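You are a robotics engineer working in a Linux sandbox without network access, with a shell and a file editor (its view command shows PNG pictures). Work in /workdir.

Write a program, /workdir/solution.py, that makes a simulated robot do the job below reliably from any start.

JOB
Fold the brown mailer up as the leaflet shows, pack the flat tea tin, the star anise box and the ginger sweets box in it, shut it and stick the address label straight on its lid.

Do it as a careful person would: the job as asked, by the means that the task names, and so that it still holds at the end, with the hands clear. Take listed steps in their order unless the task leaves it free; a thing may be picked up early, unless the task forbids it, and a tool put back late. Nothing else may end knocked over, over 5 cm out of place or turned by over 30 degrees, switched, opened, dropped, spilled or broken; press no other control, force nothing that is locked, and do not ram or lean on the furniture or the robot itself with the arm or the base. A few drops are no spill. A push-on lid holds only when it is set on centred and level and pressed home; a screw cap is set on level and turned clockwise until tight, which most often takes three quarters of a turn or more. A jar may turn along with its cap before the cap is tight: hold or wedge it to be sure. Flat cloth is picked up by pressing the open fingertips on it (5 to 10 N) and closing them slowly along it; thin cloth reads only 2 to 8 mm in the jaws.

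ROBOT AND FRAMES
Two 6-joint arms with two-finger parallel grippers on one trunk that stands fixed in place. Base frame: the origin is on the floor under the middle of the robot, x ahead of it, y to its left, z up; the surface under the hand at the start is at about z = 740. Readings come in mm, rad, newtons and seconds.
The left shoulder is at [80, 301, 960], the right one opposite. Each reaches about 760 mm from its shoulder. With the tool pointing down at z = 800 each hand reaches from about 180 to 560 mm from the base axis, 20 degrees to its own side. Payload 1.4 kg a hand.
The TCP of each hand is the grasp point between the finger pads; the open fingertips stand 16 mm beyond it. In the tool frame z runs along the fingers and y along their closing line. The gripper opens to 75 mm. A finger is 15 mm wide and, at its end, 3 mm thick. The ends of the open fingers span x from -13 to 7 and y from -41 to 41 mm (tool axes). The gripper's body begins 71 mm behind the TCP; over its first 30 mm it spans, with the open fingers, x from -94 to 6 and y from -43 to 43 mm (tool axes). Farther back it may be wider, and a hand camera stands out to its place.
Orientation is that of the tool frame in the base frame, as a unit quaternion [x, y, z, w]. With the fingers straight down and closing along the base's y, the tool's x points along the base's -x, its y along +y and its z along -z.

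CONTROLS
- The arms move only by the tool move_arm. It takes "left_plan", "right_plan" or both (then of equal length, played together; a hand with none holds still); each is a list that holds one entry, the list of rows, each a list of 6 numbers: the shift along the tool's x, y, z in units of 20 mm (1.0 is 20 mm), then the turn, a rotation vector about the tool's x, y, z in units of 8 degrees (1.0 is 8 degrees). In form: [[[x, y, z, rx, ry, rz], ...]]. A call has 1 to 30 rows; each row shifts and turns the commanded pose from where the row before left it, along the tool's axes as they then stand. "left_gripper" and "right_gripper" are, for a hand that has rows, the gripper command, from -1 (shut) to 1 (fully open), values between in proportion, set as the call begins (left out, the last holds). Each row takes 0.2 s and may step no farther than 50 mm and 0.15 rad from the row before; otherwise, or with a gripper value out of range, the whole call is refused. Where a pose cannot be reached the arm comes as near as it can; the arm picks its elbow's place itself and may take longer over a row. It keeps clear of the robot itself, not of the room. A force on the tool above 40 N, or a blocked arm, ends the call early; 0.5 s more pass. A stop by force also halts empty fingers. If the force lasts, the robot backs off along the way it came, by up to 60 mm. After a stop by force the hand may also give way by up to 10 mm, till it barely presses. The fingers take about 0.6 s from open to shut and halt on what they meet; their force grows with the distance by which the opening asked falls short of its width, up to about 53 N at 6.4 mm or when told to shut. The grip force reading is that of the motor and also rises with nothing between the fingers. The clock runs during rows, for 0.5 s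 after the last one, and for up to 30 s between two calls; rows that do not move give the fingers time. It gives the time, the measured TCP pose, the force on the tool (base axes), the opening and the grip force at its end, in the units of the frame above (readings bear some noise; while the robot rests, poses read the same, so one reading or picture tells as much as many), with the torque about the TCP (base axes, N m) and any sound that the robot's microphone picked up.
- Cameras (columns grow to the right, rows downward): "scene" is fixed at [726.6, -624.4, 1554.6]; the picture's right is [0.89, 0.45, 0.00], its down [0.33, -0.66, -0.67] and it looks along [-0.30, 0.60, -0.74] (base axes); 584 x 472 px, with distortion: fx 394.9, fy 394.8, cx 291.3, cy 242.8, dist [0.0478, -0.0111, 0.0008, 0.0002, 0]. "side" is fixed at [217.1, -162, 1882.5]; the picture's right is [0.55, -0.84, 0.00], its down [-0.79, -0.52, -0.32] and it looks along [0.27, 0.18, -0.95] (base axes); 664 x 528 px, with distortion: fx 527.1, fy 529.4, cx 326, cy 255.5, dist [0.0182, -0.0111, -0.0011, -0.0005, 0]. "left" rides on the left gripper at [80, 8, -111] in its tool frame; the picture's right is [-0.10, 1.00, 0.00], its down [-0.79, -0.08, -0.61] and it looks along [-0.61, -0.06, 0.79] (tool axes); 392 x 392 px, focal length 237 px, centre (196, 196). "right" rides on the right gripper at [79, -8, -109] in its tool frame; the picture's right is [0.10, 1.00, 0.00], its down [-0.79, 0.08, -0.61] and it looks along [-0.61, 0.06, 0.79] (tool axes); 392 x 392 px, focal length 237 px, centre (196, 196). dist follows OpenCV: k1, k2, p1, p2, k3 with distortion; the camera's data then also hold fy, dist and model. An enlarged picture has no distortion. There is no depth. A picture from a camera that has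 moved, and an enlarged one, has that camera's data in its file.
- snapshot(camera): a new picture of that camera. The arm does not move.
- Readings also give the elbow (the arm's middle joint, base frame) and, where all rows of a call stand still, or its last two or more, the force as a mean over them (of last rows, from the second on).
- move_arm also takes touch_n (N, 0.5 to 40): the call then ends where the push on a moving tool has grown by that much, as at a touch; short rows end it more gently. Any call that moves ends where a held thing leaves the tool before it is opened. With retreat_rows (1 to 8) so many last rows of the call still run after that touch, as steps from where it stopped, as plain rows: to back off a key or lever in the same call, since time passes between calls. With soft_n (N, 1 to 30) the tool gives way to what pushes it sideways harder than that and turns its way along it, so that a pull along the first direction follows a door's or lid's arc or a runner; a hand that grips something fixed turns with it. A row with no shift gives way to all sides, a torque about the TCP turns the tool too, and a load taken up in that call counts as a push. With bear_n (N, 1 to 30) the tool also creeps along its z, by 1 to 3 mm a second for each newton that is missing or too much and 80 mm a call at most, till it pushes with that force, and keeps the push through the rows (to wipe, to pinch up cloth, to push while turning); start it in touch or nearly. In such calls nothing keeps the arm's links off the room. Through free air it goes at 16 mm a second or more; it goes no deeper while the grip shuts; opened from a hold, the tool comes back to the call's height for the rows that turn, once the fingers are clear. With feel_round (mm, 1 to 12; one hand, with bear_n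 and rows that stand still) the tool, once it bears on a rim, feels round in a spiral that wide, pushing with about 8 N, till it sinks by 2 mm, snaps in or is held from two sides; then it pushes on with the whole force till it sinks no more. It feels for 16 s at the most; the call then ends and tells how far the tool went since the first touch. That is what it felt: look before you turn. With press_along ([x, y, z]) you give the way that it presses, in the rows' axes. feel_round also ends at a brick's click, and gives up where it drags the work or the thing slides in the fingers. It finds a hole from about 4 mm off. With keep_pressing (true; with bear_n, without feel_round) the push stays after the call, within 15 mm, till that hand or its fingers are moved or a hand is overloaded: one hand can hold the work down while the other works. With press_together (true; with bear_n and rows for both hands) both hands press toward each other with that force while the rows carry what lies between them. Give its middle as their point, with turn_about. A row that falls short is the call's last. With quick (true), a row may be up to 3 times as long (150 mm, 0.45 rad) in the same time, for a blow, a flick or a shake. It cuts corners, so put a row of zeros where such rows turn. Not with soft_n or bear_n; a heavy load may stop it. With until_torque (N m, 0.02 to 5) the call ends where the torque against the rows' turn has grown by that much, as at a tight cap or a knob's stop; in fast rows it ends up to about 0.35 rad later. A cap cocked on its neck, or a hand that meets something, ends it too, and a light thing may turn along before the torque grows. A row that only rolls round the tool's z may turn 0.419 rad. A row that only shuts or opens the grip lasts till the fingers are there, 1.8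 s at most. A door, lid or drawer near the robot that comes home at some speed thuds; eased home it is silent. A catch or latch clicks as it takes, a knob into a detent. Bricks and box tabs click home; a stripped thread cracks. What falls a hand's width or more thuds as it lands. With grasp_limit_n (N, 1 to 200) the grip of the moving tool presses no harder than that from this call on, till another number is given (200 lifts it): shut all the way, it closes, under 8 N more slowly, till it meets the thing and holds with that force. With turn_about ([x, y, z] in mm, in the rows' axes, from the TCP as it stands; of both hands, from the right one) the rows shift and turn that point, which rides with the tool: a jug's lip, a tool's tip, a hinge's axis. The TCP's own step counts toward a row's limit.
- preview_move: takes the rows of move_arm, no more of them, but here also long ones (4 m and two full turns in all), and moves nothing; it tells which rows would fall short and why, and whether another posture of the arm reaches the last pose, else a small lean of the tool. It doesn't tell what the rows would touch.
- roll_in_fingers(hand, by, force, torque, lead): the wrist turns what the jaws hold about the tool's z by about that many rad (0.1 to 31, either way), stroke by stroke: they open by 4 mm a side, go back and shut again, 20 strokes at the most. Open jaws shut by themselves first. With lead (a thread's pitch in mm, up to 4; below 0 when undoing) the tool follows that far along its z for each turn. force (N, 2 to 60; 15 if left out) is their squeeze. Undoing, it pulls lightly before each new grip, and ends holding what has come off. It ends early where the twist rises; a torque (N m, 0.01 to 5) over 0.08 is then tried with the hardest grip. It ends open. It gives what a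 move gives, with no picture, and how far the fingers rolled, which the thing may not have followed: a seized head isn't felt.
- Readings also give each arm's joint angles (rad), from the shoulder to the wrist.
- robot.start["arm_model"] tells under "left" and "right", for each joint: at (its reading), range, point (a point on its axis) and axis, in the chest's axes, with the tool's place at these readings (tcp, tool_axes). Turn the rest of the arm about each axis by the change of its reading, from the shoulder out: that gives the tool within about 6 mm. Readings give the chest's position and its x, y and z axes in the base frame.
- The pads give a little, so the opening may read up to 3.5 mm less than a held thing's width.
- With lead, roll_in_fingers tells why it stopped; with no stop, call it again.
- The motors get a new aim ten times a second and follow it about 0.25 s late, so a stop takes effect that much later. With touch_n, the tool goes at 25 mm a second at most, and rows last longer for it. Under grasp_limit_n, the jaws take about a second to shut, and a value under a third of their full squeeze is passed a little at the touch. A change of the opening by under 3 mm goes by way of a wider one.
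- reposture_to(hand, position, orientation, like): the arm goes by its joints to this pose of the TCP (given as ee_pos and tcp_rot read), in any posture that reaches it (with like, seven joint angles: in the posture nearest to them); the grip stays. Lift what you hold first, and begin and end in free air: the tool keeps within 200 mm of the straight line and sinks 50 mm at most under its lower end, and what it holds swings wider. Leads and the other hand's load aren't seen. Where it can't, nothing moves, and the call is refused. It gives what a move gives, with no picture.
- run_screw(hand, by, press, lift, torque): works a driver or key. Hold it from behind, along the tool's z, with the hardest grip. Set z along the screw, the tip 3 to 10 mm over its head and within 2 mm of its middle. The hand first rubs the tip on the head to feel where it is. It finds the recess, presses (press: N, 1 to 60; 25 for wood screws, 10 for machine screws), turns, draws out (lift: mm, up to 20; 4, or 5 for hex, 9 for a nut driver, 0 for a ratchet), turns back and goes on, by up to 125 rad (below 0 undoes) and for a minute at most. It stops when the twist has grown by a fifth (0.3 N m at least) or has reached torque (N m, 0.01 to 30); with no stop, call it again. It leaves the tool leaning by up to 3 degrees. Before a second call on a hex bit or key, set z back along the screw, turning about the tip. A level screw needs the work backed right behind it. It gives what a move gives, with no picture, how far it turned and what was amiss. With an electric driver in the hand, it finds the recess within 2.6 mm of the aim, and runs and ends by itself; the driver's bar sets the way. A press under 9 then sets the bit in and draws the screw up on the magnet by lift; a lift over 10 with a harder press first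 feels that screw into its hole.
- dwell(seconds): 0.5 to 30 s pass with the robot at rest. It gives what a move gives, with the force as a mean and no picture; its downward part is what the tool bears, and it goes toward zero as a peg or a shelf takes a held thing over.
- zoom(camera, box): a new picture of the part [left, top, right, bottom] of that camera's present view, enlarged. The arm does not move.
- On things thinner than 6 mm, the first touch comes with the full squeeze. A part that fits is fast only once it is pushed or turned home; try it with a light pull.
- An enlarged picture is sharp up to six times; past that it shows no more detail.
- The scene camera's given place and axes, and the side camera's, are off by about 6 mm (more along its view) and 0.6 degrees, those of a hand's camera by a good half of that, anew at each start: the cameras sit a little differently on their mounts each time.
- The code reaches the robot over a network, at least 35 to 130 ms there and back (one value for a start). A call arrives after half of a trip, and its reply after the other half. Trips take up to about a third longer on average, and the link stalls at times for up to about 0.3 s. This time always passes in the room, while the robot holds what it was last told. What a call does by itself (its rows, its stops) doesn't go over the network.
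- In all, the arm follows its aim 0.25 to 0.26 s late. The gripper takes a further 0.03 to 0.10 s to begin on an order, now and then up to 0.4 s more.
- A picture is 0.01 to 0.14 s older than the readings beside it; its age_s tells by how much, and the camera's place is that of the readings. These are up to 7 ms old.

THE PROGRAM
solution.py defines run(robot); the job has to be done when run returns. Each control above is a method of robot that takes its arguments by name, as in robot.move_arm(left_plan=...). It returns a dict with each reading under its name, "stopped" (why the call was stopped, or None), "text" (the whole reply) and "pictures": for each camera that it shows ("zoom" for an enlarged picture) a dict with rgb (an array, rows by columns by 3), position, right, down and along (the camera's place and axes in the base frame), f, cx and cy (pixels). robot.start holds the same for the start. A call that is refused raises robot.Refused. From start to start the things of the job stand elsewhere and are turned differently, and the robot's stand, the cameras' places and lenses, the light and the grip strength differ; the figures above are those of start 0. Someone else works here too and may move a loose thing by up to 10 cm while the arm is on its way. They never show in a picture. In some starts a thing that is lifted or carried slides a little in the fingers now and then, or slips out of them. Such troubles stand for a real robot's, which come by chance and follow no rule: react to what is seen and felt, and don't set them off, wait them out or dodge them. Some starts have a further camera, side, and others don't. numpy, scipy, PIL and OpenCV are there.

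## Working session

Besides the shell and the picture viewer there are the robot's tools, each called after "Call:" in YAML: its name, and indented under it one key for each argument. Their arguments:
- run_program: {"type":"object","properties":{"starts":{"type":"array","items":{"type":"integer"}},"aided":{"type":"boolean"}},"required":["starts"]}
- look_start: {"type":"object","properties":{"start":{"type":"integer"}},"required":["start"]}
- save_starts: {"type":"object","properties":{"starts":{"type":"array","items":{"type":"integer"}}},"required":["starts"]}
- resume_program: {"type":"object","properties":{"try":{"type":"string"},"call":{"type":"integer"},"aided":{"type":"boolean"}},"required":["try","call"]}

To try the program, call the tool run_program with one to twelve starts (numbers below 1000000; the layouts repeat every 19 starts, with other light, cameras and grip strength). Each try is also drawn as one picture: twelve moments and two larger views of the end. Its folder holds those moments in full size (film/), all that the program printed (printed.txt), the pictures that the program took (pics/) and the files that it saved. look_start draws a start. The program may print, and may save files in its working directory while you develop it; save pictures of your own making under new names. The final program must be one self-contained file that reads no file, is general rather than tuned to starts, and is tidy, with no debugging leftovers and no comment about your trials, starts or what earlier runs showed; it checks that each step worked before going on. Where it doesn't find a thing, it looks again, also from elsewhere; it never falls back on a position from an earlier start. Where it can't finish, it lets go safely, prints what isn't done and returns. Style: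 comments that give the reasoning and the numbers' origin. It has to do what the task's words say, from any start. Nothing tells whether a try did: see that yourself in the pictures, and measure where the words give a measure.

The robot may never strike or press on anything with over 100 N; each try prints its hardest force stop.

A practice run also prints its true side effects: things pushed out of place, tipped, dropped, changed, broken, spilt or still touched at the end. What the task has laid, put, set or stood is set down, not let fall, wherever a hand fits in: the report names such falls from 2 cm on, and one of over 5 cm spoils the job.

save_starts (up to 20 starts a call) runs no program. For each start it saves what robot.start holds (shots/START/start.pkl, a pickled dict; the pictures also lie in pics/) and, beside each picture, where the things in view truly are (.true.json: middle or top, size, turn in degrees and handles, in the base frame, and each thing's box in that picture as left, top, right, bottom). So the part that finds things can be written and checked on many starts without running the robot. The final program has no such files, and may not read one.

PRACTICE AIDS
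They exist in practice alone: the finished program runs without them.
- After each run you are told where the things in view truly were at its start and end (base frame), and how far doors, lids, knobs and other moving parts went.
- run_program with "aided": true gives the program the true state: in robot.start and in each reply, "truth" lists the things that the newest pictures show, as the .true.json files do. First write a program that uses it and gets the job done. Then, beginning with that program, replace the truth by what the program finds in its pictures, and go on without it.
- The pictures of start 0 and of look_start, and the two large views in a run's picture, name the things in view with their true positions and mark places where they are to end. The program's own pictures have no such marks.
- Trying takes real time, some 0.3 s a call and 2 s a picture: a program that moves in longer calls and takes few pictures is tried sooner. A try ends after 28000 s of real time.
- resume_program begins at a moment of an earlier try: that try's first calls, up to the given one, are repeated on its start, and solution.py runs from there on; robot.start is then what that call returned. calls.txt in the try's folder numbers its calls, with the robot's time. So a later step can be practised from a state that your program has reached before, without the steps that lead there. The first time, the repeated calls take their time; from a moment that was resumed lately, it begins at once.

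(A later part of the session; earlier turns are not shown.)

```bash
cd /workdir; cat src/30_vision.py src/35_things.py src/40_arm.py
```

```text
# ---------------------------------------------------------------- pictures

class View:
    """A picture without lens distortion, and the pose of its camera (x right, y down, z ahead)."""

    def __init__(self, picture, gains=1.0):
        self.K = np.array([[picture["f"], 0, picture["cx"] - 0.5],
                           [0, picture.get("fy", picture["f"]), picture["cy"] - 0.5], [0, 0, 1.0]])
        self.rgb = np.asarray(np.multiply(picture["rgb"], gains), np.float32)
        if picture.get("dist") is not None:
            self.rgb = cv2.undistort(self.rgb, self.K, np.array(picture["dist"], float))
        self.size = np.array(self.rgb.shape[1::-1])
        self.tones = tones(cv2.GaussianBlur(self.rgb, (0, 0), 0.7))
        axes = np.c_[picture["right"], picture["down"], picture["along"]]
        self.given = pose(picture["position"], Rotation.from_matrix(axes).as_matrix())
        self.camera = self.given

    def project(self, points, camera=None):
        M = self.K @ inverse(self.camera if camera is None else camera)[:3]
        u, v, w = M[:, :3] @ np.reshape(points, (-1, 3)).T + M[:, 3:]
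        return np.where(w > 1, np.array([u, v]) / np.maximum(w, 1), -999).T.reshape(np.shape(points)[:-1] + (2,))

    def rays(self, pixels):
        pixels = np.asarray(pixels, float)
        local = np.concatenate([(pixels - self.K[:2, 2]) / np.diag(self.K)[:2], np.ones_like(pixels[..., :1])], -1)
        return local @ self.camera[:3, :3].T / np.linalg.norm(local, axis=-1, keepdims=True)

    def sample(self, pixels):
        """The colours at a 2-D array of pixels; black outside the picture."""
        return cv2.remap(self.rgb, np.clip(pixels, -9, 9999).astype(np.float32), None, cv2.INTER_LINEAR)

    def tones_at(self, pixels):
        """Brightness, warmth and tint at a 2-D array of pixels; not a number where the picture doesn't show them."""
        return np.moveaxis(cv2.remap(self.tones, np.clip(pixels, -9, 9999).astype(np.float32), None, cv2.INTER_LINEAR,
                                     borderValue=3 * [np.nan]), -1, 0)

    def hide(self, middles, radii):
        """Blot out what these balls cover."""
        columns, rows = self.size
        rays = self.rays(np.stack(np.meshgrid(np.arange(1.5, columns + 2, 4), np.arange(1.5, rows + 2, 4)), -1))
        away = middles - self.camera[:3, 3]
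        tangents = np.sum(away ** 2, 1) - radii ** 2
        # The balls round a hand's own camera are left out.
        covered = (rays @ away[tangents > 1600].T > np.sqrt(tangents[tangents > 1600])).any(-1)
        covered = ndimage.binary_dilation(covered)
        self.tones[np.kron(covered, np.ones((4, 4), bool))[:rows, :columns]] = np.nan


def tones(rgb):
    """Brightness, warmth (red over blue) and tint (green over the other two) as logarithms.

    A shadow changes only the first, and a camera's cast adds the same to all things.
    """
    r, g, b = np.moveaxis(np.log(rgb + 4), -1, 0)
    return np.stack([(r + g + b) / 3, r - b, g - (r + b) / 2], -1)


def ramp(value, none, full):
    return np.clip((value - none) / (full - none), 0, 1)


def card_on_table(view, points, normals, camera, reach):
    """Seek the step from card to table across each model edge point, up to reach pixels off.

    Returns the pixels found, the edges' normals in the picture and which of them are clear steps.
    """
    at = view.project(points, camera)
    along = view.project(points + np.cross(Z, normals), camera) - at
    across = np.c_[along[:, 1], -along[:, 0]] / (np.linalg.norm(along, axis=1, keepdims=True) + 1e-9)
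    across *= np.sign(np.sum(across * (view.project(points + normals, camera) - at), 1, keepdims=True))
    pad = 10
    offsets = np.arange(-2 * reach - pad, 2 * reach + pad + 1) * 0.5
    rgb = view.sample(at[:, None] + across[:, None] * offsets[:, None])
    warm = tones(ndimage.uniform_filter1d(rgb, 3, axis=1))[..., 1]
    inner, outer = warm[:, :-2 * pad], warm[:, 2 * pad:]
    # Red less most of blue is near zero both on the table and on the card's dark cut face.
    brown = rgb[..., 0] - 0.8 * rgb[..., 2]
    fall = -ndimage.gaussian_filter1d(brown, 1.5, axis=1, order=1)
    score = np.where((inner > 0.22) & (outer < 0.1) & (inner - outer > 0.5), fall[:, pad:-pad], 0)
    best = pad + np.argmax(score * (1 - 0.3 * abs(offsets[pad:-pad]) / reach), 1)
    a, b, c = (fall[np.arange(len(at)), best + k] for k in (-1, 0, 1))
    found = (score.max(1) > 1) & (b >= a) & (b >= c)
    shift = offsets[best] + 0.25 * (c - a) / np.maximum(2 * b - a - c, 1e-6)
    return at + across * np.where(found, shift, 0)[:, None], across, found


def camera_from_blank(view, camera, reaches):
    """Refine a camera's pose in the flat blank's frame. Returns it with its information matrix, or None."""
    points, normals = BLANK_EDGE
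    for reach in reaches:
        pixels, across, found = card_on_table(view, points, normals, camera, reach)
        if found.sum() < 60:
            return None

        def misfit(v):
            off = np.sum((view.project(points[found], camera @ twist(v)) - pixels[found]) * across[found], 1)
            return np.r_[off, 0.02 * reach * v * [1, 1, 1, 100, 100, 100]]

        fit = least_squares(misfit, np.zeros(6), loss="cauchy", f_scale=reach / 5, x_scale=[1, 1, 1, .005, .005, .005])
        camera = camera @ twist(fit.x)
    close = abs(fit.fun[:-6]) < 0.3 * reaches[-1]
    if close.sum() < max(80, 0.8 * len(close)):
        return None
    # Neighbouring edge points err alike, so each counts as good to half a pixel only.
    jacobian = fit.jac[:-6][close] / 0.5
    return camera, jacobian.T @ jacobian


# ---------------------------------------------------------------- finding things by their outlines

class Look:
    """How a thing shows: points on its upper rim, their outward normals, how deep its sides go, and a test of
    the tones just inside and just outside the rim. The thing's frame lies on the table."""

    def __init__(self, points, normals, depth, test, size, period=360):
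        self.points, self.normals, self.depth, self.test = points, normals, depth, test
        self.size, self.period = size, period
        self.per_mm = np.degrees(1 / np.linalg.norm(points[:, :2], axis=1).mean())

    def match(self, view, spots, yaw, z, width, shares, most):
        """For each spot, how much of the rim passes the test when sampled at these shares of a width to either side."""
        R, stride = spin(2, np.radians(yaw)), 1 + len(self.points) // most
        rim, normals = self.points[::stride] @ R.T + np.c_[spots, np.full(len(spots), z)][:, None], self.normals[::stride] @ R.T
        # A side that faces the camera is part of the thing's outline down to its foot.
        rim[..., 2] -= self.depth * (np.einsum("ijk,jk->ij", view.camera[:3, 3] - rim, normals) > 0)
        pixels = view.project(rim)
        across = view.project(rim + width * normals) - pixels
        # Colours bleed over some three pixels.
        across *= np.maximum(1, 3 / (np.hypot(across[..., :1], across[..., 1:]) + 1e-9))
        return np.mean([np.nan_to_num(self.test(view.tones_at(pixels - s * across), view.tones_at(pixels + s * across))).mean(1)
                        for s in shares], 0)

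    def refine(self, views, x, y, yaw, z=TABLE_Z):
        """Climb to the best match. Returns its pose, and the share of the rim that each view shows there."""
        around = np.array([(i, j) for i in range(-2, 3) for j in range(-2, 3)])
        for step in np.geomspace(self.size / 3, 0.3, 7):
            spots, yaws = (x, y) + step * around, yaw + step * self.per_mm * np.arange(-2, 3)
            shares = np.array([[self.match(view, spots, a, z, 2.5 * step, (0.3, 0.65, 1), 120) for a in yaws] for view in views])
            i, j = np.unravel_index(shares.sum(0).argmax(), shares.shape[1:])
            (x, y), yaw = spots[j], yaws[i]
        return level_pose(x, y, z, yaw), shares[:, i, j]

    def seek(self, views, low, high, yaws=None, z=TABLE_Z):
        """Search a stretch of the table, and refine the three likeliest places."""
        spots = np.stack(np.meshgrid(*(np.arange(a, b + 1, self.size) for a, b in zip(low, high))), -1).reshape(-1, 2)
        yaws = np.arange(*(yaws or (0, self.period)), self.size * self.per_mm)
        # A first pass at three turns thins the spots out.
        for tried, keep in ((yaws[len(yaws) // 6::len(yaws) // 3], 500), (yaws, None)):
            shares = np.array([sum(self.match(view, spots, a, z, self.size, [0.7], 40) for view in views) for a in tried])
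            order = np.argsort(-shares.max(0))[:keep]
            spots, shares = spots[order], shares[:, order]
        found = []
        for _ in range(3):
            i, j = np.unravel_index(shares.argmax(), shares.shape)
            found.append(self.refine(views, *spots[j], yaws[i], z))
            shares[np.ix_(abs(wrap(yaws - yaws[i], self.period)) < 40, np.linalg.norm(spots - spots[j], axis=1) < 3 * self.size)] = 0
        return max(found, key=lambda f: f[1].sum())


def rectangle(width, length, T, spacing=6.0):
    """Points along a rectangle that lies round the origin of T, and their outward normals."""
    sides = [(s * a / 2 * n + t * b * np.cross(Z, n), s * n) for n, a, b in ((X, width, length), (Y, length, width))
             for s in (1, -1) for t in np.linspace(-0.42, 0.42, int(b / spacing))]
    points, normals = map(np.array, zip(*sides))
    return apply(T, points), normals @ T[:3, :3].T


def card_edge(inner, outer):
    return ramp(inner[1] - outer[1], 0.3, 0.65) * ramp(abs(inner[2] - 0.06), 0.2, 0.12)


def label_edge(inner, outer):
    return ramp(inner[0] - outer[0], 0.1, 0.7) * ramp(abs(inner[1] - 0.13), 0.3, 0.2) * ramp(np.hypot(outer[1], 2 * outer[2]), 0.5, 0.35)


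def leaflet_edge(inner, outer):
    return ramp(inner[1] - outer[1], 0.08, 0.22) * ramp(inner[1], 0.42, 0.32) * ramp(inner[0] - outer[0], -0.1, 0.25)


def colour_edge(hue, vivid):
    """A test for the rim of a thing of this hue (degrees from warm toward green) that lies at least this far from grey.

    Sheen and overexposure bleach a top and turn its hue by up to 17 degrees.
    """
    def strength(tone):
        u, v = tone[1] - 0.13, 2.5 * tone[2]
        return ramp(np.hypot(u, v), 0.45 * vivid, vivid) * ramp(abs(np.degrees(np.arctan2(v, u)) - hue), 27, 17)

    return lambda inner, outer: np.maximum(strength(inner) - strength(outer), 0)


# Width, length and height. A good's frame lies under the middle of its base, with y along its length.
GOODS = {"star anise box": np.array([46.0, 75.0, 16.0]), "ginger sweets box": np.array([48.0, 80.0, 16.0]),
         "flat tea tin": np.array([52.0, 85.0, 17.0])}
GOOD_COLOURS = {"star anise box": (-45, 0.85), "ginger sweets box": (48, 0.9), "flat tea tin": (98, 0.5)}
# The label's frame lies at its middle, with y toward the end that still sticks to the feeder.
LABEL_SIZE, LABEL_ON_FEEDER = (60.0, 90.0), pose(75 * Z)
# The leaflet's frame lies at the middle of its lower edge, with y toward its back.
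LEAFLET_SHEET = turn(X, 61) @ pose(151 * Y)

LOOKS = {"blank": Look(*BLANK_EDGE, 0, card_edge, 22),
         "feeder": Look(*rectangle(*LABEL_SIZE, LABEL_ON_FEEDER), 0, label_edge, 10),
         "leaflet": Look(*rectangle(420, 302, LEAFLET_SHEET, 15), 0, leaflet_edge, 20),
         **{name: Look(*rectangle(w, n, pose(h * Z)), h, colour_edge(*GOOD_COLOURS[name]), 9, 180) for name, (w, n, h) in GOODS.items()}}


# ---------------------------------------------------------------- where a hand truly is

TIP = np.array([2.0, 0.0, 16.0])
# N m per rad, from how far each joint trails its aim under a known force.
JOINT_STIFFNESS = np.array([300.0, 400.0, 250.0, 22.0, 18.0, 10.0])


def gravity_torques(T, points, axes):
    """The torque (N m) of the arm's own weight at each joint, from rough masses of its links."""
    masses = np.array([0.0, 1.5, 1.0, 0.5, 0.4, 0.55])[:, None]
    p = np.moveaxis(points, -2, 0)
    centres = np.stack([p[0], (p[1] + p[2]) / 2, (p[2] + p[3]) / 2, 0.3 * p[3] + 0.7 * p[4] + 50 * axes[..., 4, :],
                        p[4], T[..., :3, :] @ (-44, 0, -95, 1)], -2)
    beyond = np.triu(np.ones((6, 6)))
    levers = beyond @ (masses * centres) - (beyond @ masses) * points
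    return 9.81e-3 * (levers[..., 0] * axes[..., 1] - levers[..., 1] * axes[..., 0])


def pressing(side, T, force):
    """The pose to aim at so that the soft joints leave the tool at T and its tip pushes with this force."""
    q = joints_for(side, T)[0]
    there, points, axes = linkage(side, q)
    torques = np.sum(axes * np.cross(apply(T, TIP) - points, force), 1) / 1000
    return linkage(side, q + torques / JOINT_STIFFNESS)[0] @ inverse(there) @ T


class Arm:
    """One arm: the pose that it was last told, and a model of how its true pose differs from its readings."""

    # The model's terms with their usual size and spread: zero errors of the joints, their give per N m,
    # their play, shift and tilt of the arm's base, shift and turn of the camera on its mount.
    USUAL = np.r_[np.zeros(6), np.radians([0, .02, .02, .25, .25, 0, 0, 0, 0, .15, .08, 0]), np.zeros(11)]
    SPREAD = np.r_[np.radians([1.5, 1.2, 1.2, 2.5, 2.5, 2.5, 0, .05, .08, .25, .25, 0, 0, .03, .03, .15, .1, 0]),
                   10, 10, 6, np.radians([1.2, 1.5]), 3, 3, 4, np.radians([.4, .4, .4])]
    # What play is left over from one picture to the next, mostly at the two joints that gravity doesn't load.
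    PLAY = np.radians([.07, .02, .02, .05, .08, .15])

    def __init__(self, side, reply):
        self.side = side
        self.terms = self.USUAL.copy()
        self.sightings = []
        self.take(reply)
        # The rows of a move are steps from the last commanded pose, which is not told and so has to be tracked.
        self.aim, self.astray = self.read, True
        self.mount = inverse(self.read) @ View(reply["pictures"][side]).given if side in reply.get("pictures", {}) else None

    def take(self, reply):
        self.read = pose(reply[self.side + "_ee_pos"], Rotation.from_quat(reply[self.side + "_tcp_rot"]).as_matrix())
        self.opening = reply[self.side + "_opening"]
        self.force = np.array(reply[self.side + "_force"])

    def base(self, terms):
        foot = ARM_BASE[self.side] + SHOULDER_Z * Z
        return pose(foot) @ twist(np.r_[terms[18:23], 0]) @ pose(-foot)

    def joint_errors(self, q, terms):
        load = gravity_torques(*linkage(self.side, q))
        return terms[:6] + terms[6:12] * load + terms[12:18] * np.tanh(load / 0.05)

    def true_of(self, read, terms=None):
        terms = self.terms if terms is None else terms
        q = joints_for(self.side, read)[0]
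        # The last factor restores what the linkage can't, for a pose just out of its reach.
        return (self.base(terms) @ linkage(self.side, q + self.joint_errors(q + terms[:6], terms))[0]
                @ np.linalg.inv(linkage(self.side, q)[0]) @ read)

    def joints(self, T):
        """The joint readings that put the tool truly at T, and the least room (degrees) that they leave."""
        q, room = joints_for(self.side, inverse(self.base(self.terms)) @ T)
        q = q - self.joint_errors(q, self.terms)
        return q, np.minimum(room, np.degrees(np.minimum(q - JOINT_LOW, JOINT_HIGH - q).min(-1)))

    def read_of(self, T):
        return linkage(self.side, self.joints(T)[0])[0]

    @property
    def pose(self):
        return self.true_of(self.read)

    @property
    def goal(self):
        return self.true_of(self.aim)

    def camera(self, read=None, terms=None):
        terms = self.terms if terms is None else terms
        return self.true_of(self.read if read is None else read, terms) @ self.mount @ twist(terms[23:])

    def learn(self, camera, information):
        """Refit the model, given one more true pose of the camera."""
        _, points, axes = linkage(self.side, joints_for(self.side, self.read)[0])
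        play = np.c_[np.cross(axes, camera[:3, 3] - points) @ camera[:3, :3], axes @ camera[:3, :3]].T * self.PLAY
        noise = np.linalg.inv(information) + play @ play.T + np.diag([.1, .1, .1, 3e-4, 3e-4, 3e-4]) ** 2
        self.sightings.append((self.read, inverse(camera), np.linalg.inv(np.linalg.cholesky(noise))))
        reads, seen, weights = map(np.array, zip(*self.sightings))

        def misfit(x):
            D = seen @ self.camera(reads, self.USUAL + self.SPREAD * x)
            offs = np.c_[D[:, :3, 3], Rotation.from_matrix(D[:, :3, :3]).as_rotvec()]
            return np.r_[(weights @ offs[..., None]).ravel(), x]

        first = (self.terms - self.USUAL) / np.maximum(self.SPREAD, 1e-12)
        fit = least_squares(misfit, first, loss="soft_l1", f_scale=2.5, max_nfev=12)
        self.terms = self.USUAL + self.SPREAD * fit.x
        return np.sqrt(np.mean(fit.fun[:-len(first)] ** 2))
```

```bash
cd /workdir; cat src/45_room.py src/50_rig.py
```

```text
# ---------------------------------------------------------------- keeping clear

def hand_balls():
    """The hand as balls (x, y, z, radius, share of the opening), from the figures given and pictures of it."""
    balls = []
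    # A finger is a wedge of 15 degrees whose one edge runs straight while the other flares toward -x.
    for z, back in ((13.5, -3), (8, -8), (2, -13), (-6, -19), (-16, -27), (-28, -37), (-41, -52), (-54, -80)):
        r = max(2.5, 1.25 + 0.15 * (16 - z))
        for x in np.linspace(7 - r, back, int(np.ceil((7 - r - back) / (2.2 * r))) + 1):
            balls += [(x, s * (1.25 + 0.15 * (16 - z)), z, r, s / 2) for s in (1, -1)]
    balls += [(x, y, -80, 15, 0) for x in (-8, -32, -56, -80) for y in (-29, 0, 29)]
    balls += [(-44, 0, z, 32, 0) for z in (-112, -140, -166)] + [(-80, 0, -108, 18, 0)]
    balls += [(x, 0, -111, 12, 0) for x in (0, 20, 40, 60)] + [(80, 0, -111, 24, 0)]
    return np.array(balls)


HAND_BALLS = hand_balls()
# So many balls come first that make up the fingers' ends, which may touch the work.
FINGER_ENDS = int((HAND_BALLS[:, 2] > -20).sum())
# The clearance that each ball would like: little at the fingertips, whose place is known best.
ELBOW_ROOM = np.r_[np.minimum(4 + 0.2 * (16 - HAND_BALLS[:, 2]), 20), [25] * 12]
# The skin of the shut fingers' ends.
FINGER_SKIN = np.array([(x, y, 16 - s) for s in np.arange(0, 40, 2.0) for x in np.linspace(-3 - 0.84 * s, 7, 3 + int(s / 10))
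                        for y in (-2.6 - 0.27 * s, 2.6 + 0.27 * s)])


def arm_balls(side, T, opening):
    """Middles and radii of balls that cover the whole arm with its tool at T (one pose or many)."""
    _, p, axes = linkage(side, joints_for(side, T)[0])
    local = HAND_BALLS[:, :3] + np.outer(HAND_BALLS[:, 4] * opening, Y)
    hand = local @ np.swapaxes(T[..., :3, :3], -1, -2) + T[..., None, :3, 3]
    p, lean = np.moveaxis(p, -2, 0), axes[..., 4, :]
    wrist = [p[4] + 62 * lean, (p[3] + p[4]) / 2 + 40 * lean]
    links = [p[k] + t * (p[k + 1] - p[k]) for k in (1, 2) for t in (0.2, 0.4, 0.6, 0.8, 1.0)]
    return np.concatenate([hand, np.stack(wrist + links, -2)], -2), np.r_[HAND_BALLS[:, 3], [40] * 12]


class Prism:
    """An obstacle: a convex outline in the frame T, between two heights."""

    def __init__(self, T, outline, low, high):
        self.frame, self.half = T @ pose((0, 0, (low + high) / 2)), (high - low) / 2
        self.outline = cv2.convexHull(np.array(outline, np.float32))[:, 0]
        edges = np.roll(self.outline, -1, 0) - self.outline
        self.normals = edges[:, ::-1] * (1, -1) / np.linalg.norm(edges, axis=1, keepdims=True)
        self.offsets = np.sum(self.normals * self.outline, 1)

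    def distance(self, points):
        local = apply(inverse(self.frame), points.reshape(-1, 3)).T
        aside, above = (self.normals @ local[:2] - self.offsets[:, None]).max(0), abs(local[2]) - self.half
        outside = np.sqrt(np.maximum(aside, 0) ** 2 + np.maximum(above, 0) ** 2)
        return (outside + np.minimum(np.maximum(aside, above), 0)).reshape(points.shape[:-1])


class Balls:
    """An arm as an obstacle to the other one."""

    def __init__(self, middles, radii):
        self.groups = [(cKDTree(middles[radii == r]), r) for r in np.unique(radii[radii > 11.9])]
        self.groups += [(cKDTree(middles[(radii > low) & (radii <= high)]), high - 1) for low, high in ((0, 5), (5, 11.9))]
        self.all = cKDTree(middles)

    def distance(self, points):
        distance = np.full(points.shape[:-1], 80.0)
        near = self.all.query(points, distance_upper_bound=120, eps=0.2)[0] < 120
        distance[near] = np.min([tree.query(points[near])[0] - r for tree, r in self.groups], 0)
        return distance


def block(T, low, high):
    return Prism(T, [(x, y) for x in (low[0], high[0]) for y in (low[1], high[1])], low[2], high[2])


def panel_prisms(place, angles):
    return {name: Prism(place @ move, PANELS[name][3], 0, CARD) for name, move in folded(angles).items()}


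def own_clearance(side, middles, radii):
    """How far the hand is from where the robot stops it: 70 mm off the axis of its shoulder, 50 off the upper arm's."""
    n = len(HAND_BALLS)
    hand, size = middles[..., n - 1::-4, :], radii[n - 1::-4]
    upper_arm = np.linalg.norm(hand[..., None, :] - middles[..., None, n + 2:n + 7, :], axis=-1).min(-1) - 50
    shoulder = np.linalg.norm(hand - ARM_BASE[side] - np.minimum(hand[..., 2:], SHOULDER_Z) * Z, axis=-1) - 70
    return (np.minimum(upper_arm, shoulder) - size).min(-1)


def clearance(side, T, opening, obstacles):
    middles, radii = arm_balls(side, T, opening)
    return np.min([own_clearance(side, middles, radii)] + [(o.distance(middles) - radii).min(-1) for o in obstacles.values()], 0)


def strain(arm, poses, opening, obstacles, touching=()):
    """A cost for each pose: 0 with room all round, about 1 for each thing that it grazes, and far more for a clash."""
    room = arm.joints(poses)[1]
    cost = np.where(room < 0, 1e4, 1.5 * np.maximum(1 - room / 22, 0) ** 2 + np.maximum(8 - room, 0) ** 2)
    middles, radii = arm_balls(arm.side, poses[room >= 0], opening)
    cost[room >= 0] += np.maximum(12 - own_clearance(arm.side, middles, radii), 0)
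    for name, obstacle in obstacles.items():
        clear = obstacle.distance(middles) - radii
        clear[:, :FINGER_ENDS] += 99 * (name in touching)
        near = np.clip(1 - clear / ELBOW_ROOM, 0, 1) ** 2
        cost[room >= 0] += 2 * near[:, FINGER_ENDS:].max(1) + near[:, :FINGER_ENDS].max(1) + np.maximum(-clear, 0).sum(1)
    return cost


def stances():
    """Orientations of a hand about 14 degrees apart that point level or down, and the neighbours of each."""
    axes = [spin(2, a) @ spin(1, np.radians(90 + dip)) @ spin(2, np.radians(np.arange(0, 360, 15)))
            for dip in (90, 78, 66, 54, 43, 32, 21, 10)
            for a in np.linspace(0, 2 * np.pi, int(26 * np.cos(np.radians(dip))) + 1, endpoint=False)]
    axes = np.concatenate(axes)
    apart, neighbours = cKDTree(axes.reshape(-1, 9)).query(axes.reshape(-1, 9), 24)
    return axes, neighbours, np.degrees(apart / np.sqrt(2))


STANCES, NEIGHBOURS, APART = stances()

# The table, the slab that carries the arms and the mast on it, with the room that the robot keeps round them.
FURNITURE = {"table": block(np.eye(4), (-500, -2000, 0), (2000, 2000, TABLE_Z)),
             "slab": block(np.eye(4), (-70, -430, 810), (182, 430, 870)),
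             "mast": block(np.eye(4), (-100, -60, 0), (40, 60, 1700))}


def obstacle(name, T):
    if name == "feeder":
        return block(T, (-56, -22, 0), (56, 94, 74))
    if name == "leaflet":
        # The easel is a triangle seen from its side.
        return Prism(T @ pose(axes=np.c_[Y, Z, X]), [(-8, 0), (146, 275), (240, 0)], -215, 215)
    return block(T, GOODS[name] * (-0.5, -0.5, 0), GOODS[name] * (0.5, 0.5, 1))


# ---------------------------------------------------------------- moving

class Trouble(Exception):
    """A step did not come off."""


SIDES = ("left", "right")
OTHER = {"left": "right", "right": "left"}
SIGN = {"left": -1, "right": 1}


def hand(tip, pointing, edge, opening=0.0, finger=0):
    """The tool pose with the fingertips (or finger +1 or -1 alone) at tip, and the fingers' straight edge toward edge."""
    z = unit(pointing)
    x = unit(edge - z * np.dot(edge, z))
    axes = np.c_[x, np.cross(z, x), z]
    return pose(np.asarray(tip, float) - axes @ (TIP + finger * opening / 2 * Y), axes)


class Rig:
    """Both arms, moved in true poses."""

    def __init__(self, robot):
        self.robot = robot
        self.arms = {side: Arm(side, robot.start) for side in SIDES}
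        self.random = np.random.default_rng(0)
        self.heard = ""
        self.holding, self.farthest = {}, {}
        # What is known of the room: the mailer's place and crease angles, and the poses of the other things.
        self.place, self.angles, self.things = None, {}, {}

    def obstacles(self, side, place=None, angles=None):
        other = self.arms[OTHER[side]]
        found = {**FURNITURE, "arm": Balls(*arm_balls(other.side, other.pose, other.opening))}
        found.update({name: obstacle(name, T) for name, T in self.things.items()})
        if self.place is not None:
            found.update(panel_prisms(self.place if place is None else place, angles or self.angles))
        return found

    def call(self, control, **arguments):
        reply = getattr(self.robot, control)(**arguments)
        for arm in self.arms.values():
            arm.take(reply)
        self.heard += reply["text"]
        return reply

    def move(self, paths, step=20.0, swing=7.0, openings=None, **options):
        """Take each hand in paths through its true poses, all in step. Tells whether they ran to the end."""
        paths = {side: [self.arms[side].goal] + list(path) for side, path in paths.items()}
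        aims = {side: [] for side in paths}
        for k in range(1, max(map(len, paths.values()))):
            legs = {side: (path[min(k, len(path)) - 1], path[min(k, len(path) - 1)]) for side, path in paths.items()}
            n = int(np.ceil(max(max(np.divide(gap(*leg), (step, swing))) for leg in legs.values()) + 1e-6))
            for side, leg in legs.items():
                aims[side] += [self.arms[side].read_of(blend(*leg, (i + 1) / n)) for i in range(n)]
        for first in range(0, len(aims[side]), 30):
            arguments = dict(options)
            for side in paths:
                poses = [self.arms[side].aim] + aims[side][first:first + 30]
                steps = [inverse(A) @ B for A, B in zip(poses, poses[1:])]
                arguments[side + "_plan"] = [[np.r_[D[:3, 3] / 20, np.degrees(rotvec(D)) / 8].tolist() for D in steps]]
                if side in (openings or {}):
                    arguments[side + "_gripper"] = float(np.clip(openings[side] / 37.5 - 1, -1, 1))
            reply = self.call("move_arm", **arguments)
            cut_short = bool(reply["stopped"]) or "out of reach" in reply["text"]
            for side in paths:
                self.arms[side].aim = self.arms[side].read if cut_short else aims[side][first:first + 30][-1]
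                self.arms[side].astray |= "out of reach" in reply["text"]
            if reply["stopped"] and len(paths) == 1:
                # A stop also makes the other hand's measured pose its commanded one, so its hold has to be renewed.
                other = self.arms[OTHER[side]]
                goal, other.aim = other.goal, other.read
                if other.side in self.holding and f"({other.side} hand)" not in reply["text"]:
                    self.go(other.side, goal)
            if cut_short:
                return False
        return True

    def go(self, side, *poses, opening=None, **options):
        return self.move({side: poses}, openings=None if opening is None else {side: opening}, **options)

    def set_opening(self, side, opening, **options):
        self.go(side, self.arms[side].goal, opening=opening, **options)

    def route(self, side, start, end, opening, margin=12.0):
        """Tool poses that lead from start to end clear of all obstacles; None if none is found.

        It tries the straight way in joint angles, then grows a tree from either end (RRT-connect).
        """
        arm, obstacles = self.arms[side], self.obstacles(side)
        base = arm.base(arm.terms)

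        def tool(q):
            return base @ linkage(side, q)[0]

        ends = [joints_for(side, inverse(base) @ T)[0] for T in (start, end)]
        low = np.minimum.reduce([JOINT_LOW + 0.07 + [0, 0, 0.45, 0, 0, 0], *ends])
        high = np.maximum.reduce([JOINT_HIGH - 0.07, *ends])
        # About how far the hand goes for one rad of each joint.
        lever = np.array([400, 400, 350, 230, 170, 90])
        # An end may lie nearer to things than the margin; the way has to draw clear from there.
        at_ends = np.minimum(clearance(side, tool(np.array(ends)), opening, obstacles), margin) - 0.5

        def free(a, b):
            q = np.linspace(a, b, int(np.linalg.norm((b - a) * lever) / 8) + 2)
            needed = (at_ends + 0.12 * np.linalg.norm((q[:, None] - ends) * lever, axis=2)).min(1)
            return (clearance(side, tool(q), opening, obstacles) >= np.minimum(needed, margin)).all()

        way = ends if free(*ends) else None
        trees = [([q], [None]) for q in ends]
        for k in range(2500):
            if way:
                break
            middle = ends[0] + self.random.uniform() * (ends[1] - ends[0])
            sample = np.clip(middle + self.random.normal(0, [.25, .3, .35, .45, .45, .5]) - [0, .2, 0, 0, 0, 0], low, high)
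            nodes, parents = trees[k % 2]
            near = int(np.argmin(np.linalg.norm((np.array(nodes) - sample) * lever, axis=1)))
            stride = self.random.uniform(20, 140) / np.linalg.norm((sample - nodes[near]) * lever)
            q = nodes[near] + (sample - nodes[near]) * min(1.0, stride)
            if not free(nodes[near], q):
                continue
            nodes.append(q)
            parents.append(near)
            far = int(np.argmin(np.linalg.norm((np.array(trees[1 - k % 2][0]) - q) * lever, axis=1)))
            if free(q, trees[1 - k % 2][0][far]):
                halves = []
                for (nodes, parents), i in zip(trees, (far, -1) if k % 2 else (-1, far)):
                    halves.append([])
                    while i is not None:
                        halves[-1].append(nodes[i])
                        i = parents[i]
                way = halves[0][::-1] + halves[1]
        if not way:
            return None

        def spaced(way):
            return [way[0]] + [q for a, b in zip(way, way[1:])
                               for q in np.linspace(a, b, int(np.linalg.norm((b - a) * lever) / 32) + 2)[1:]]

        for _ in range(2 * (len(way) > 2)):
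            dense, way = spaced(way)[::-1], [way[-1]]
            while len(dense) > 1:
                reach = next((i for i in range(len(dense) - 1, 1, -1) if free(dense[0], dense[i])), 1)
                way.append(dense[reach])
                dense = dense[reach:]
        return [tool(q) for q in spaced(way)[1:]]

    def travel(self, side, end, opening=None, margin=12.0):
        arm = self.arms[side]
        if arm.joints(end)[1] < 0:
            raise Trouble(f"the {side} hand can't reach {end[:3, 3].round()}")
        for _ in range(3):
            way = self.route(side, arm.goal, end, max(arm.opening, opening or 0), margin)
            if way is None:
                margin /= 2
            elif self.go(side, *way, opening=opening, step=42.0, swing=8.2):
                break
        else:
            raise Trouble(f"the {side} hand found no way to {end[:3, 3].round()}")
        if arm.astray or gap(arm.read, arm.aim)[0] > 6:
            note("resync", side)
            self.call("reposture_to", hand=side, position=arm.aim[:3, 3].tolist(),
                      orientation=Rotation.from_matrix(arm.aim[:3, :3]).as_quat().tolist())
            arm.astray = False

    def let_go(self, side):
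        """Undo a hold, which is noted as the opening that frees it and the shifts that lead away from it."""
        if side in self.holding:
            T, (opening, shifts) = self.arms[side].pose, self.holding.pop(side)
            if opening:
                self.go(side, T, opening=opening, grasp_limit_n=200)
            self.go(side, *pose(shifts) @ T, step=14)

    def bent(self, **angles):
        """A state of the mailer: its place and its crease angles."""
        return self.place, {**self.angles, **angles}

    def checked(self, side, costs, what):
        note("plan", side, what, np.round(costs, 1))
        if max(costs) > 12:
            raise Trouble(f"the {side} hand has no room to {what}")

    def best(self, side, ways, opening, what, touching=(), extra=0.0, states=None):
        """Of several ways (runs of poses, one for each state), the one with the most room."""
        ways = np.array(ways)
        states, openings = states or ways.shape[1] * [self.bent()], np.broadcast_to(opening, ways.shape[1])
        costs = np.array([strain(self.arms[side], ways[:, k], openings[k], self.obstacles(side, *state), touching)
                          for k, state in enumerate(states)])
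        best = np.argmin(costs.max(0) + costs.mean(0) + extra)
        note("path", ways[best], side, states, costs[:, best], openings[np.argmax(costs[:, best])])
        self.checked(side, costs[:, best], what)
        return list(ways[best])
```

```bash
cd /workdir; cat src/55_sight.py src/60_hands.py
```

```text
# ---------------------------------------------------------------- looking round

# Where the mailer is folded, its front toward the robot: both wrists have the most room there.
WORK_PLACE = level_pose(412, 105, TABLE_Z, -81)
# Where a free hand keeps its camera: near the body and high up, out of the other hand's way.
PERCH = {"left": np.array([215.0, 370.0, 1040.0]), "right": np.array([215.0, -170.0, 1040.0])}
# The part of the table that is searched for each thing, and the turns that it may have.
HAUNTS = {"blank": ((260, -300), (640, 420)), "feeder": ((220, -560), (680, -80), (-180, 0)),
          "leaflet": ((500, -620), (860, -60), (-135, -45)), **{name: ((200, -60), (830, 700)) for name in GOODS}}
TABLE_GRID = np.array([(x, y, TABLE_Z) for x in range(150, 1100, 10) for y in range(-800, 1000, 10)])
CARD_RGB = np.array([160.0, 128.0, 90.0])


class Scout(Rig):
    def __init__(self, robot):
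        super().__init__(robot)
        # For each fixed camera a first view, whose pose is put right later; for each camera the gains that undo its cast.
        self.fixed = {name: View(picture) for name, picture in robot.start.get("pictures", {}).items() if name in ("scene", "side")}
        self.gains = {}
        self.table_seen = np.zeros(len(TABLE_GRID), bool)

    def masked(self, view):
        for side, arm in self.arms.items():
            view.hide(*arm_balls(side, arm.pose, arm.opening))
        return view

    def hand_view(self, side):
        view = View(self.robot.snapshot(camera=side)["pictures"][side], self.gains.get(side, 1.0))
        view.camera = self.arms[side].camera()
        return self.masked(view)

    def fixed_view(self, name, middle=None, radius=300.0):
        """A fixed camera's whole picture, or the part round a point enlarged."""
        first = self.fixed[name]
        size = first.size
        half = size if middle is None else first.K[0, 0] * radius / np.linalg.norm(middle - first.camera[:3, 3]) * size / size[0]
        if half[0] > 0.45 * size[0]:
            picture = self.robot.snapshot(camera=name)["pictures"][name]
        else:
            at = np.clip(first.project(middle), half + 1, size - half - 1)
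            picture = self.robot.zoom(camera=name, box=np.r_[at - half, at + half].tolist())["pictures"]["zoom"]
        view = View(picture, self.gains.get(name, 1.0))
        view.camera = first.camera @ inverse(first.given) @ view.given
        return self.masked(view)

    def aim_camera(self, side, target, spot=None):
        """Bring a hand's camera to about this spot, with the target just clear of the shut fingers in its picture."""
        arm, spot = self.arms[side], PERCH[side] if spot is None else spot
        shifts = np.array([(x, y, z) for x in (-40, 0, 40, 80) for y in (-90, -45, 0, 45, 90) for z in (-50, 0, 50)])
        poses = []
        for camera in spot + shifts:
            ahead = unit(target - camera)
            T = hand((0, 0, 0), ahead, -toward(heading(ahead))) @ turn(Y, 19)
            poses.append([pose(camera - (T @ arm.mount)[:3, 3]) @ T])
        T, = self.best(side, poses, 0, "look", extra=np.sum((shifts / 130) ** 2, 1))
        if max(gap(T, arm.goal)) > 0.5 or arm.opening > 3:
            self.travel(side, T, opening=0)

    def watch(self, side, target, spot=None):
        self.aim_camera(side, target, spot)
        return self.hand_view(side)

    def park(self, *sides):
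        for side in sides:
            self.let_go(side)
            self.aim_camera(side, apply(WORK_PLACE, (0, 35, 45)))

    def balance(self, name, view):
        spots = apply(self.place, [(*spot, CARD) for spot in PRESS_SPOTS])
        pixels = view.project(spots)[None]
        on_card = view.tones_at(pixels)[1] > 0.3
        if on_card.sum() > 20:
            self.gains[name] = self.gains.get(name, 1.0) * CARD_RGB / np.percentile(view.sample(pixels)[on_card], 70, axis=0)

    def find_blank(self):
        """Find the flat blank, and correct the fixed cameras by it. All later poses are reckoned from this place."""
        for attempt in range(3):
            views = [self.fixed_view(name) for name in self.fixed]
            views += [self.hand_view(side) for side in SIDES if attempt == 2]
            self.place, shares = LOOKS["blank"].seek(views, *HAUNTS["blank"])
            note("blank", shares * 100)
            if shares.max() > 0.25:
                break
            self.place = None
            for side, s in SIGN.items():
                self.aim_camera(side, WORK_PLACE[:3, 3], PERCH[side] - (1 - attempt) * s * 200 * Y)
        else:
            raise Trouble("the flat mailer is not to be seen")
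        self.angles = dict.fromkeys(list(PANELS)[1:], 0.0)
        for name, first in self.fixed.items():
            view = self.fixed_view(name, apply(self.place, 80 * Y))
            fit = camera_from_blank(view, inverse(self.blank_in(view)) @ view.camera, (10, 5, 3, 2))
            if fit:
                view.camera = self.place @ fit[0]
                first.camera = view.camera @ inverse(view.given) @ first.given
                self.balance(name, view)
                note("fixed", name, np.array(gap(first.camera, first.given)))

    def blank_in(self, view):
        """Where a camera that is some degrees off sees the blank."""
        spot, yaw = self.place[:2, 3], heading(self.place[:3, 0])
        return LOOKS["blank"].seek([view], spot - 88, spot + 88, (yaw - 14, yaw + 15))[0]

    def calibrate(self, side, low, high, count):
        """Learn the arm's errors from pictures of the flat blank, taken in postures that differ as much as may be."""
        arm, place, known = self.arms[side], self.place, len(self.arms[side].sightings)
        edge = apply(place, BLANK_EDGE[0][::4])
        poses = pose(self.random.uniform(low, high, (12000, 3)), self.random.choice(STANCES[STANCES[:, 2, 2] < -0.3], 12000))

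        def shows_blank(T):
            # The lower half of the picture is filled by the gripper.
            local = apply(inverse(T @ arm.mount), edge)
            slopes = local[:, :2] / np.maximum(local[:, 2:], 1)
            slopes = slopes[(abs(slopes - (0, -0.38)) < (0.76, 0.39)).all(1)]
            return len(slopes) >= 33 and np.linalg.eigvalsh(np.cov(slopes.T))[0] >= 0.175 ** 2

        poses = np.array([T for T in poses[joints_for(side, poses)[1] > 8] if shows_blank(T)]).reshape(-1, 4, 4)[:800]
        stations = poses[clearance(side, poses, 75, self.obstacles(side)) > 28][:200]
        if len(stations) < count:
            raise Trouble(f"the {side} hand can't get a view of the blank")
        postures = joints_for(side, stations)[0] * [2.5, 1.5, 1, 1, 1.5, 1]
        chosen = [int(np.argmax(stations[:, 2, 3]))]
        while len(chosen) < count + 4:
            chosen.append(int(np.argmax(np.linalg.norm(postures[:, None] - postures[chosen], axis=2).min(1))))
        order, rest = chosen[:1], chosen[1:count]
        while rest:
            order.append(min(rest, key=lambda i: abs(postures[i] - postures[order[-1]]).max()))
            rest.remove(order[-1])
        for i in order + chosen[count:]:
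            way = self.route(side, arm.goal, stations[i], 75, margin=25)
            if way is None or not self.go(side, *way, way[-1], opening=75, step=42.0, swing=8.2):
                continue
            view = self.hand_view(side)
            seen_at = self.blank_in(view) if len(arm.sightings) < 5 else place
            fit = camera_from_blank(view, inverse(seen_at) @ view.camera, (18, 12, 6, 3, 2))
            if fit:
                view.camera = place @ fit[0]
                note("learn", side, gap(view.camera, arm.camera()), arm.learn(view.camera, fit[1]))
                if side not in self.gains:
                    self.balance(side, view)
            if len(arm.sightings) == known + count:
                return
        raise Trouble(f"the {side} hand's camera can't make out the blank")

    def survey(self, side, names):
        """Find these things on one hand's half of the table, from more and more places till all are seen."""
        s, missing = -SIGN[side], list(names)
        views = [self.fixed_view(name) for name in self.fixed if name in self.gains]
        for y, near, far in ((320, (370, 390), (620, 300)), (150, (340, 260), (600, 140)), (480, (360, 560), (600, 520))):
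            views += [self.watch(side, np.array([x, s * aim, TABLE_Z]), np.array([190, s * y, 1080])) for x, aim in (near, far)]
            for name in list(missing):
                T, shares = LOOKS[name].seek(views, *HAUNTS[name])
                note("found", name, T, shares)
                if shares.max() > (0.17 if name == "leaflet" else 0.4):
                    self.things[name] = T
                    missing.remove(name)
            for view in views[-2:]:
                light, warmth, _ = view.tones_at(view.project(TABLE_GRID).reshape(95, -1, 2))
                self.table_seen |= ndimage.binary_opening((warmth < -0.03) & (light > 4.2), np.ones((5, 5))).ravel()
            note("views", "survey", views)
            if not missing:
                return
        if missing != ["leaflet"]:
            raise Trouble("not to be seen: the " + ", the ".join(missing))

    def on_table(self, points):
        """The table top is convex, so it covers the hull of all that was seen of it."""
        return Prism(np.eye(4), TABLE_GRID[self.table_seen, :2], 0, 2000).distance(points) < 0


# ---------------------------------------------------------------- what the hands do to the card

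def springs_back_to(angle):
    """Where a crease comes to rest after it was held at this angle for CREEP seconds; its first 12 degrees are elastic."""
    return 0.66 * (angle - 12)


CREEP = 8.0
OUTER, INNER = -1, 1


def touch_poses(frame, panel, spot, face, gap=0.0):
    """For each stance, the pose at which the shut fingers touch one face of a panel, their tips over spot.

    Where the fingers cross the panel's edge and touch with their side, the tips stand off the face; that costs.
    """
    prism = Prism(np.eye(4), PANELS[panel][3], 0, CARD)
    skin = (FINGER_SKIN - TIP) @ np.swapaxes(frame[:3, :3].T @ STANCES, 1, 2)
    over = ((skin[..., :2] + spot) @ prism.normals.T - prism.offsets).max(2) < 0
    heights = np.where(over, -face * skin[..., 2], -9)
    stand_off, contact = heights.max(1), skin[np.arange(len(skin)), heights.argmax(1)]
    tips = apply(frame, (*spot, CARD / 2) + np.outer(face * (CARD / 2 + stand_off + gap), Z))
    sunk = np.maximum(TABLE_Z - tips[:, 2] - (STANCES[:, 2] @ (FINGER_SKIN - TIP).T).min(1), 0)
    cost = (stand_off / 16) ** 2 + np.sum((contact[:, :2] / 45) ** 2, 1) + (sunk / 2) ** 2
    return pose(tips + np.outer(sunk, Z) - STANCES @ TIP, STANCES), cost


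def drawn_back(T, distance):
    """Along the middle of the fingers' taper, so that they stay within the room they took up."""
    return T @ pose(distance * unit((-0.36, 0, -1)))


def cheapest_way(costs):
    """One stance for each station, such that their costs and the turning between them are least."""
    total, came_from = costs[0], []
    for cost in costs[1:]:
        ways = total[NEIGHBOURS] + 0.12 * (APART > 0) + (APART / 40) ** 2
        came_from.append(NEIGHBOURS[np.arange(len(total)), ways.argmin(1)])
        total = ways.min(1) + cost
    way = [int(total.argmin())]
    for links in came_from[::-1]:
        way.append(links[way[-1]])
    return way[::-1]


class Hands(Scout):
    def press_pose(self, side, panel, spots, states=(), lean=35.0):
        """Where to press a panel on the table, leaning away from the other hand and clear of the mailer in all states."""
        frame = self.place @ folded(self.angles)[panel]
        poses, cost = map(np.concatenate, zip(*[touch_poses(frame, panel, spot, INNER) for spot in spots]))
        wish = toward(-100 if side == "right" else 100, 90 - lean)
        cost += 6 * (1 - poses[:, :3, :3] @ unit((-0.36, 0, -1)) @ wish)
        worst = np.zeros(len(cost))
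        for k, state in enumerate([(self.place, self.angles), *states[::-2]]):
            keep = np.argsort(cost + worst)[:500 if k > 1 else 2500]
            poses, cost = poses[keep], cost[keep]
            worst = np.maximum(worst[keep], strain(self.arms[side], poses, 0, self.obstacles(side, *state), (panel, "table")))
        best = np.argmin(cost + worst)
        self.checked(side, [(cost + worst)[best]], f"hold the {panel} down")
        return poses[best]

    def hold(self, side, panel, spots, states=(), force=15.0, lean=35.0):
        self.let_go(side)
        self.press(side, self.press_pose(side, panel, spots, states, lean), force)

    def press(self, side, T, force):
        self.travel(side, self.clear_of(side, T), opening=0)
        self.go(side, pose(4 * Z) @ T, T, pressing(side, T, -force * Z), step=7, swing=3)
        self.holding[side] = 0, [0 * Z, 4 * Z, (self.clear_of(side, T) - T)[:3, 3]]

    def stroke(self, side, spots, states, face=OUTER, start=None):
        """A pose for each state (place, angles) at which the shut fingers touch the card at that state's spot."""
        stations = []
        for k, (spot, (place, angles)) in enumerate(zip(spots, states)):
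            panel = panel_at(spot)
            poses, cost = touch_poses(place @ folded(angles)[panel], panel, spot, face, gap=0 if k else 3.0)
            cost[cost < 9] += strain(self.arms[side], poses[cost < 9], 0, self.obstacles(side, place, angles), (panel, "table"))
            cost[cost >= 9] *= 1.5
            stations.append((poses, cost))
        if start is not None:
            stations[0] = np.tile(start, (len(STANCES), 1, 1)), 30 * np.sum((STANCES - start[:3, :3]) ** 2, (1, 2))
        way = cheapest_way([cost for _, cost in stations])
        path = [poses[i] for (poses, _), i in zip(stations, way)]
        note("path", path, side, states, [cost[i] for (_, cost), i in zip(stations, way)])
        self.checked(side, [cost[i] for (_, cost), i in zip(stations, way)], f"fold the {panel}")
        return path

    def approach(self, side, T):
        self.travel(side, self.clear_of(side, T), opening=0)
        self.go(side, T, step=8)

    def clear_of(self, side, T):
        return next((A for A in (drawn_back(T, d) for d in (25, 18, 12, 6)) if self.arms[side].joints(A)[1] > 2), T)

    def sweep(self, side, spots, states, push, back_to=0, face=OUTER, wait=CREEP, start=None):
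        """Push the card through its states, wait, and ease it back to the state back_to.

        The last of the spots holds for all further states; push is the force needed at first and at the end.
        """
        spots = spots + spots[-1:] * len(states)
        path = self.stroke(side, spots, states, face, start)
        if start is None:
            self.approach(side, path[0])
        note("under", side)
        aims = [pressing(side, T, -face * force * (place @ folded(angles)[panel_at(spot)])[:3, 2])
                for T, spot, (place, angles), force in zip(path, spots, states, np.linspace(*push, len(path)))]
        self.go(side, *aims[1:], step=10, swing=5)
        note("swept", side)
        if wait:
            self.call("dwell", seconds=wait)
        self.go(side, *path[back_to:][::-1], self.clear_of(side, path[back_to]), step=16)

    def pry_wing(self, side, s, overtravel):
        """Lift a wing off the table by the friction of one fingertip against its cut edge, till the crease takes a set."""
        def path(skew, dip, finger, press):
            pointing = toward(90 + s * 90 + skew, -dip)
            edge = finger * np.cross(pointing, Z)
            arc = [(8, 76), (-0.4, 70)] + [(a, 60.3 - press * (1 - a / 110)) for a in range(0, 46, 5)]
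            return [self.place @ hand((s * (81.4 + r * np.cos(np.radians(a))), 197, 1 + r * np.sin(np.radians(a))),
                                      pointing, edge, 24, finger) for a, r in arc]

        obstacles = self.obstacles(side)
        choices = [(skew, dip, finger) for skew in range(-30, 31, 6) for dip in (30, 35, 40) for finger in (1, -1)]
        costs = [strain(self.arms[side], np.array(path(*c, overtravel))[::2], 24, obstacles, obstacles).max()
                 + (c[0] / 22) ** 2 + ((c[1] - 33) / 9) ** 2 for c in choices]
        self.checked(side, [min(costs)], "lift a wing")
        note("pry", choices[int(np.argmin(costs))])
        way = path(*choices[int(np.argmin(costs))], overtravel)
        self.travel(side, way[0], opening=24)
        self.go(side, way[1], way[2], step=4)
        note("push", side)
        self.go(side, *way[3:], *6 * way[-1:], step=6)
        note("up", side)
        self.go(side, way[-1] @ pose(-35 * Z), step=12)
        axes = way[0][:3, :3]
        return [pose(apply(self.place, (s * x, 197, z)) - axes @ TIP, axes) for x, z in ((160, 15), (152, 2.2), (132, 2.2))]

    def drag(self, goal):
        """One stroke of sliding the flat blank to a place, under the fingertips of both hands."""
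        ends, aims, places = {}, {}, [blend(self.place, goal, t) for t in np.linspace(0, 1, 11)]
        for side, s in SIGN.items():
            wish = apply(inverse(places[5]), (410, min(goal[1, 3], 110) - s * 125, TABLE_Z))[:2]
            spot = PRESS_SPOTS[np.argmin(np.linalg.norm(PRESS_SPOTS - wish, axis=1))]
            tips = np.array([apply(place, (*spot, CARD + 1)) for place in places])
            # A fingertip that runs ahead of its wrist digs in and jams, so the wrist leads a little.
            ahead = unit(tips[-1] - tips[0] + 1e-3 * X)
            T = self.best(side, pose(tips[::5] - (STANCES @ TIP)[:, None], STANCES[:, None]), 0, "slide the blank", [*PANELS, "table"],
                          30 * STANCES @ unit(WRIST_TO_TCP + TIP) @ unit(Z + 0.1 * ahead), [(place, self.angles) for place in places[::5]])[0]
            self.press(side, T, 9)
            ends[side] = pose(tips[1:] - tips[0]) @ self.arms[side].pose
            aims[side] = [pressing(side, T, 3 * ahead - 9 * Z) for T in ends[side]]
        self.move(aims, step=12)
        # The soft wrists trail behind: make up for that, then take the side load off again.
        for _ in range(3):
            lags = {side: (apply(ends[side][-1], TIP) - apply(arm.pose, TIP)) * (1, 1, 0) for side, arm in self.arms.items()}
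            note("lag", lags)
            if max(map(np.linalg.norm, lags.values())) > 3:
                self.move({side: [pose(lags[side]) @ arm.goal] for side, arm in self.arms.items()}, step=6)
        self.move({side: [pressing(side, arm.pose, -9 * Z)] for side, arm in self.arms.items()})
        for side in SIDES:
            self.let_go(side)
        self.place = goal
        self.look(slid=30)
```

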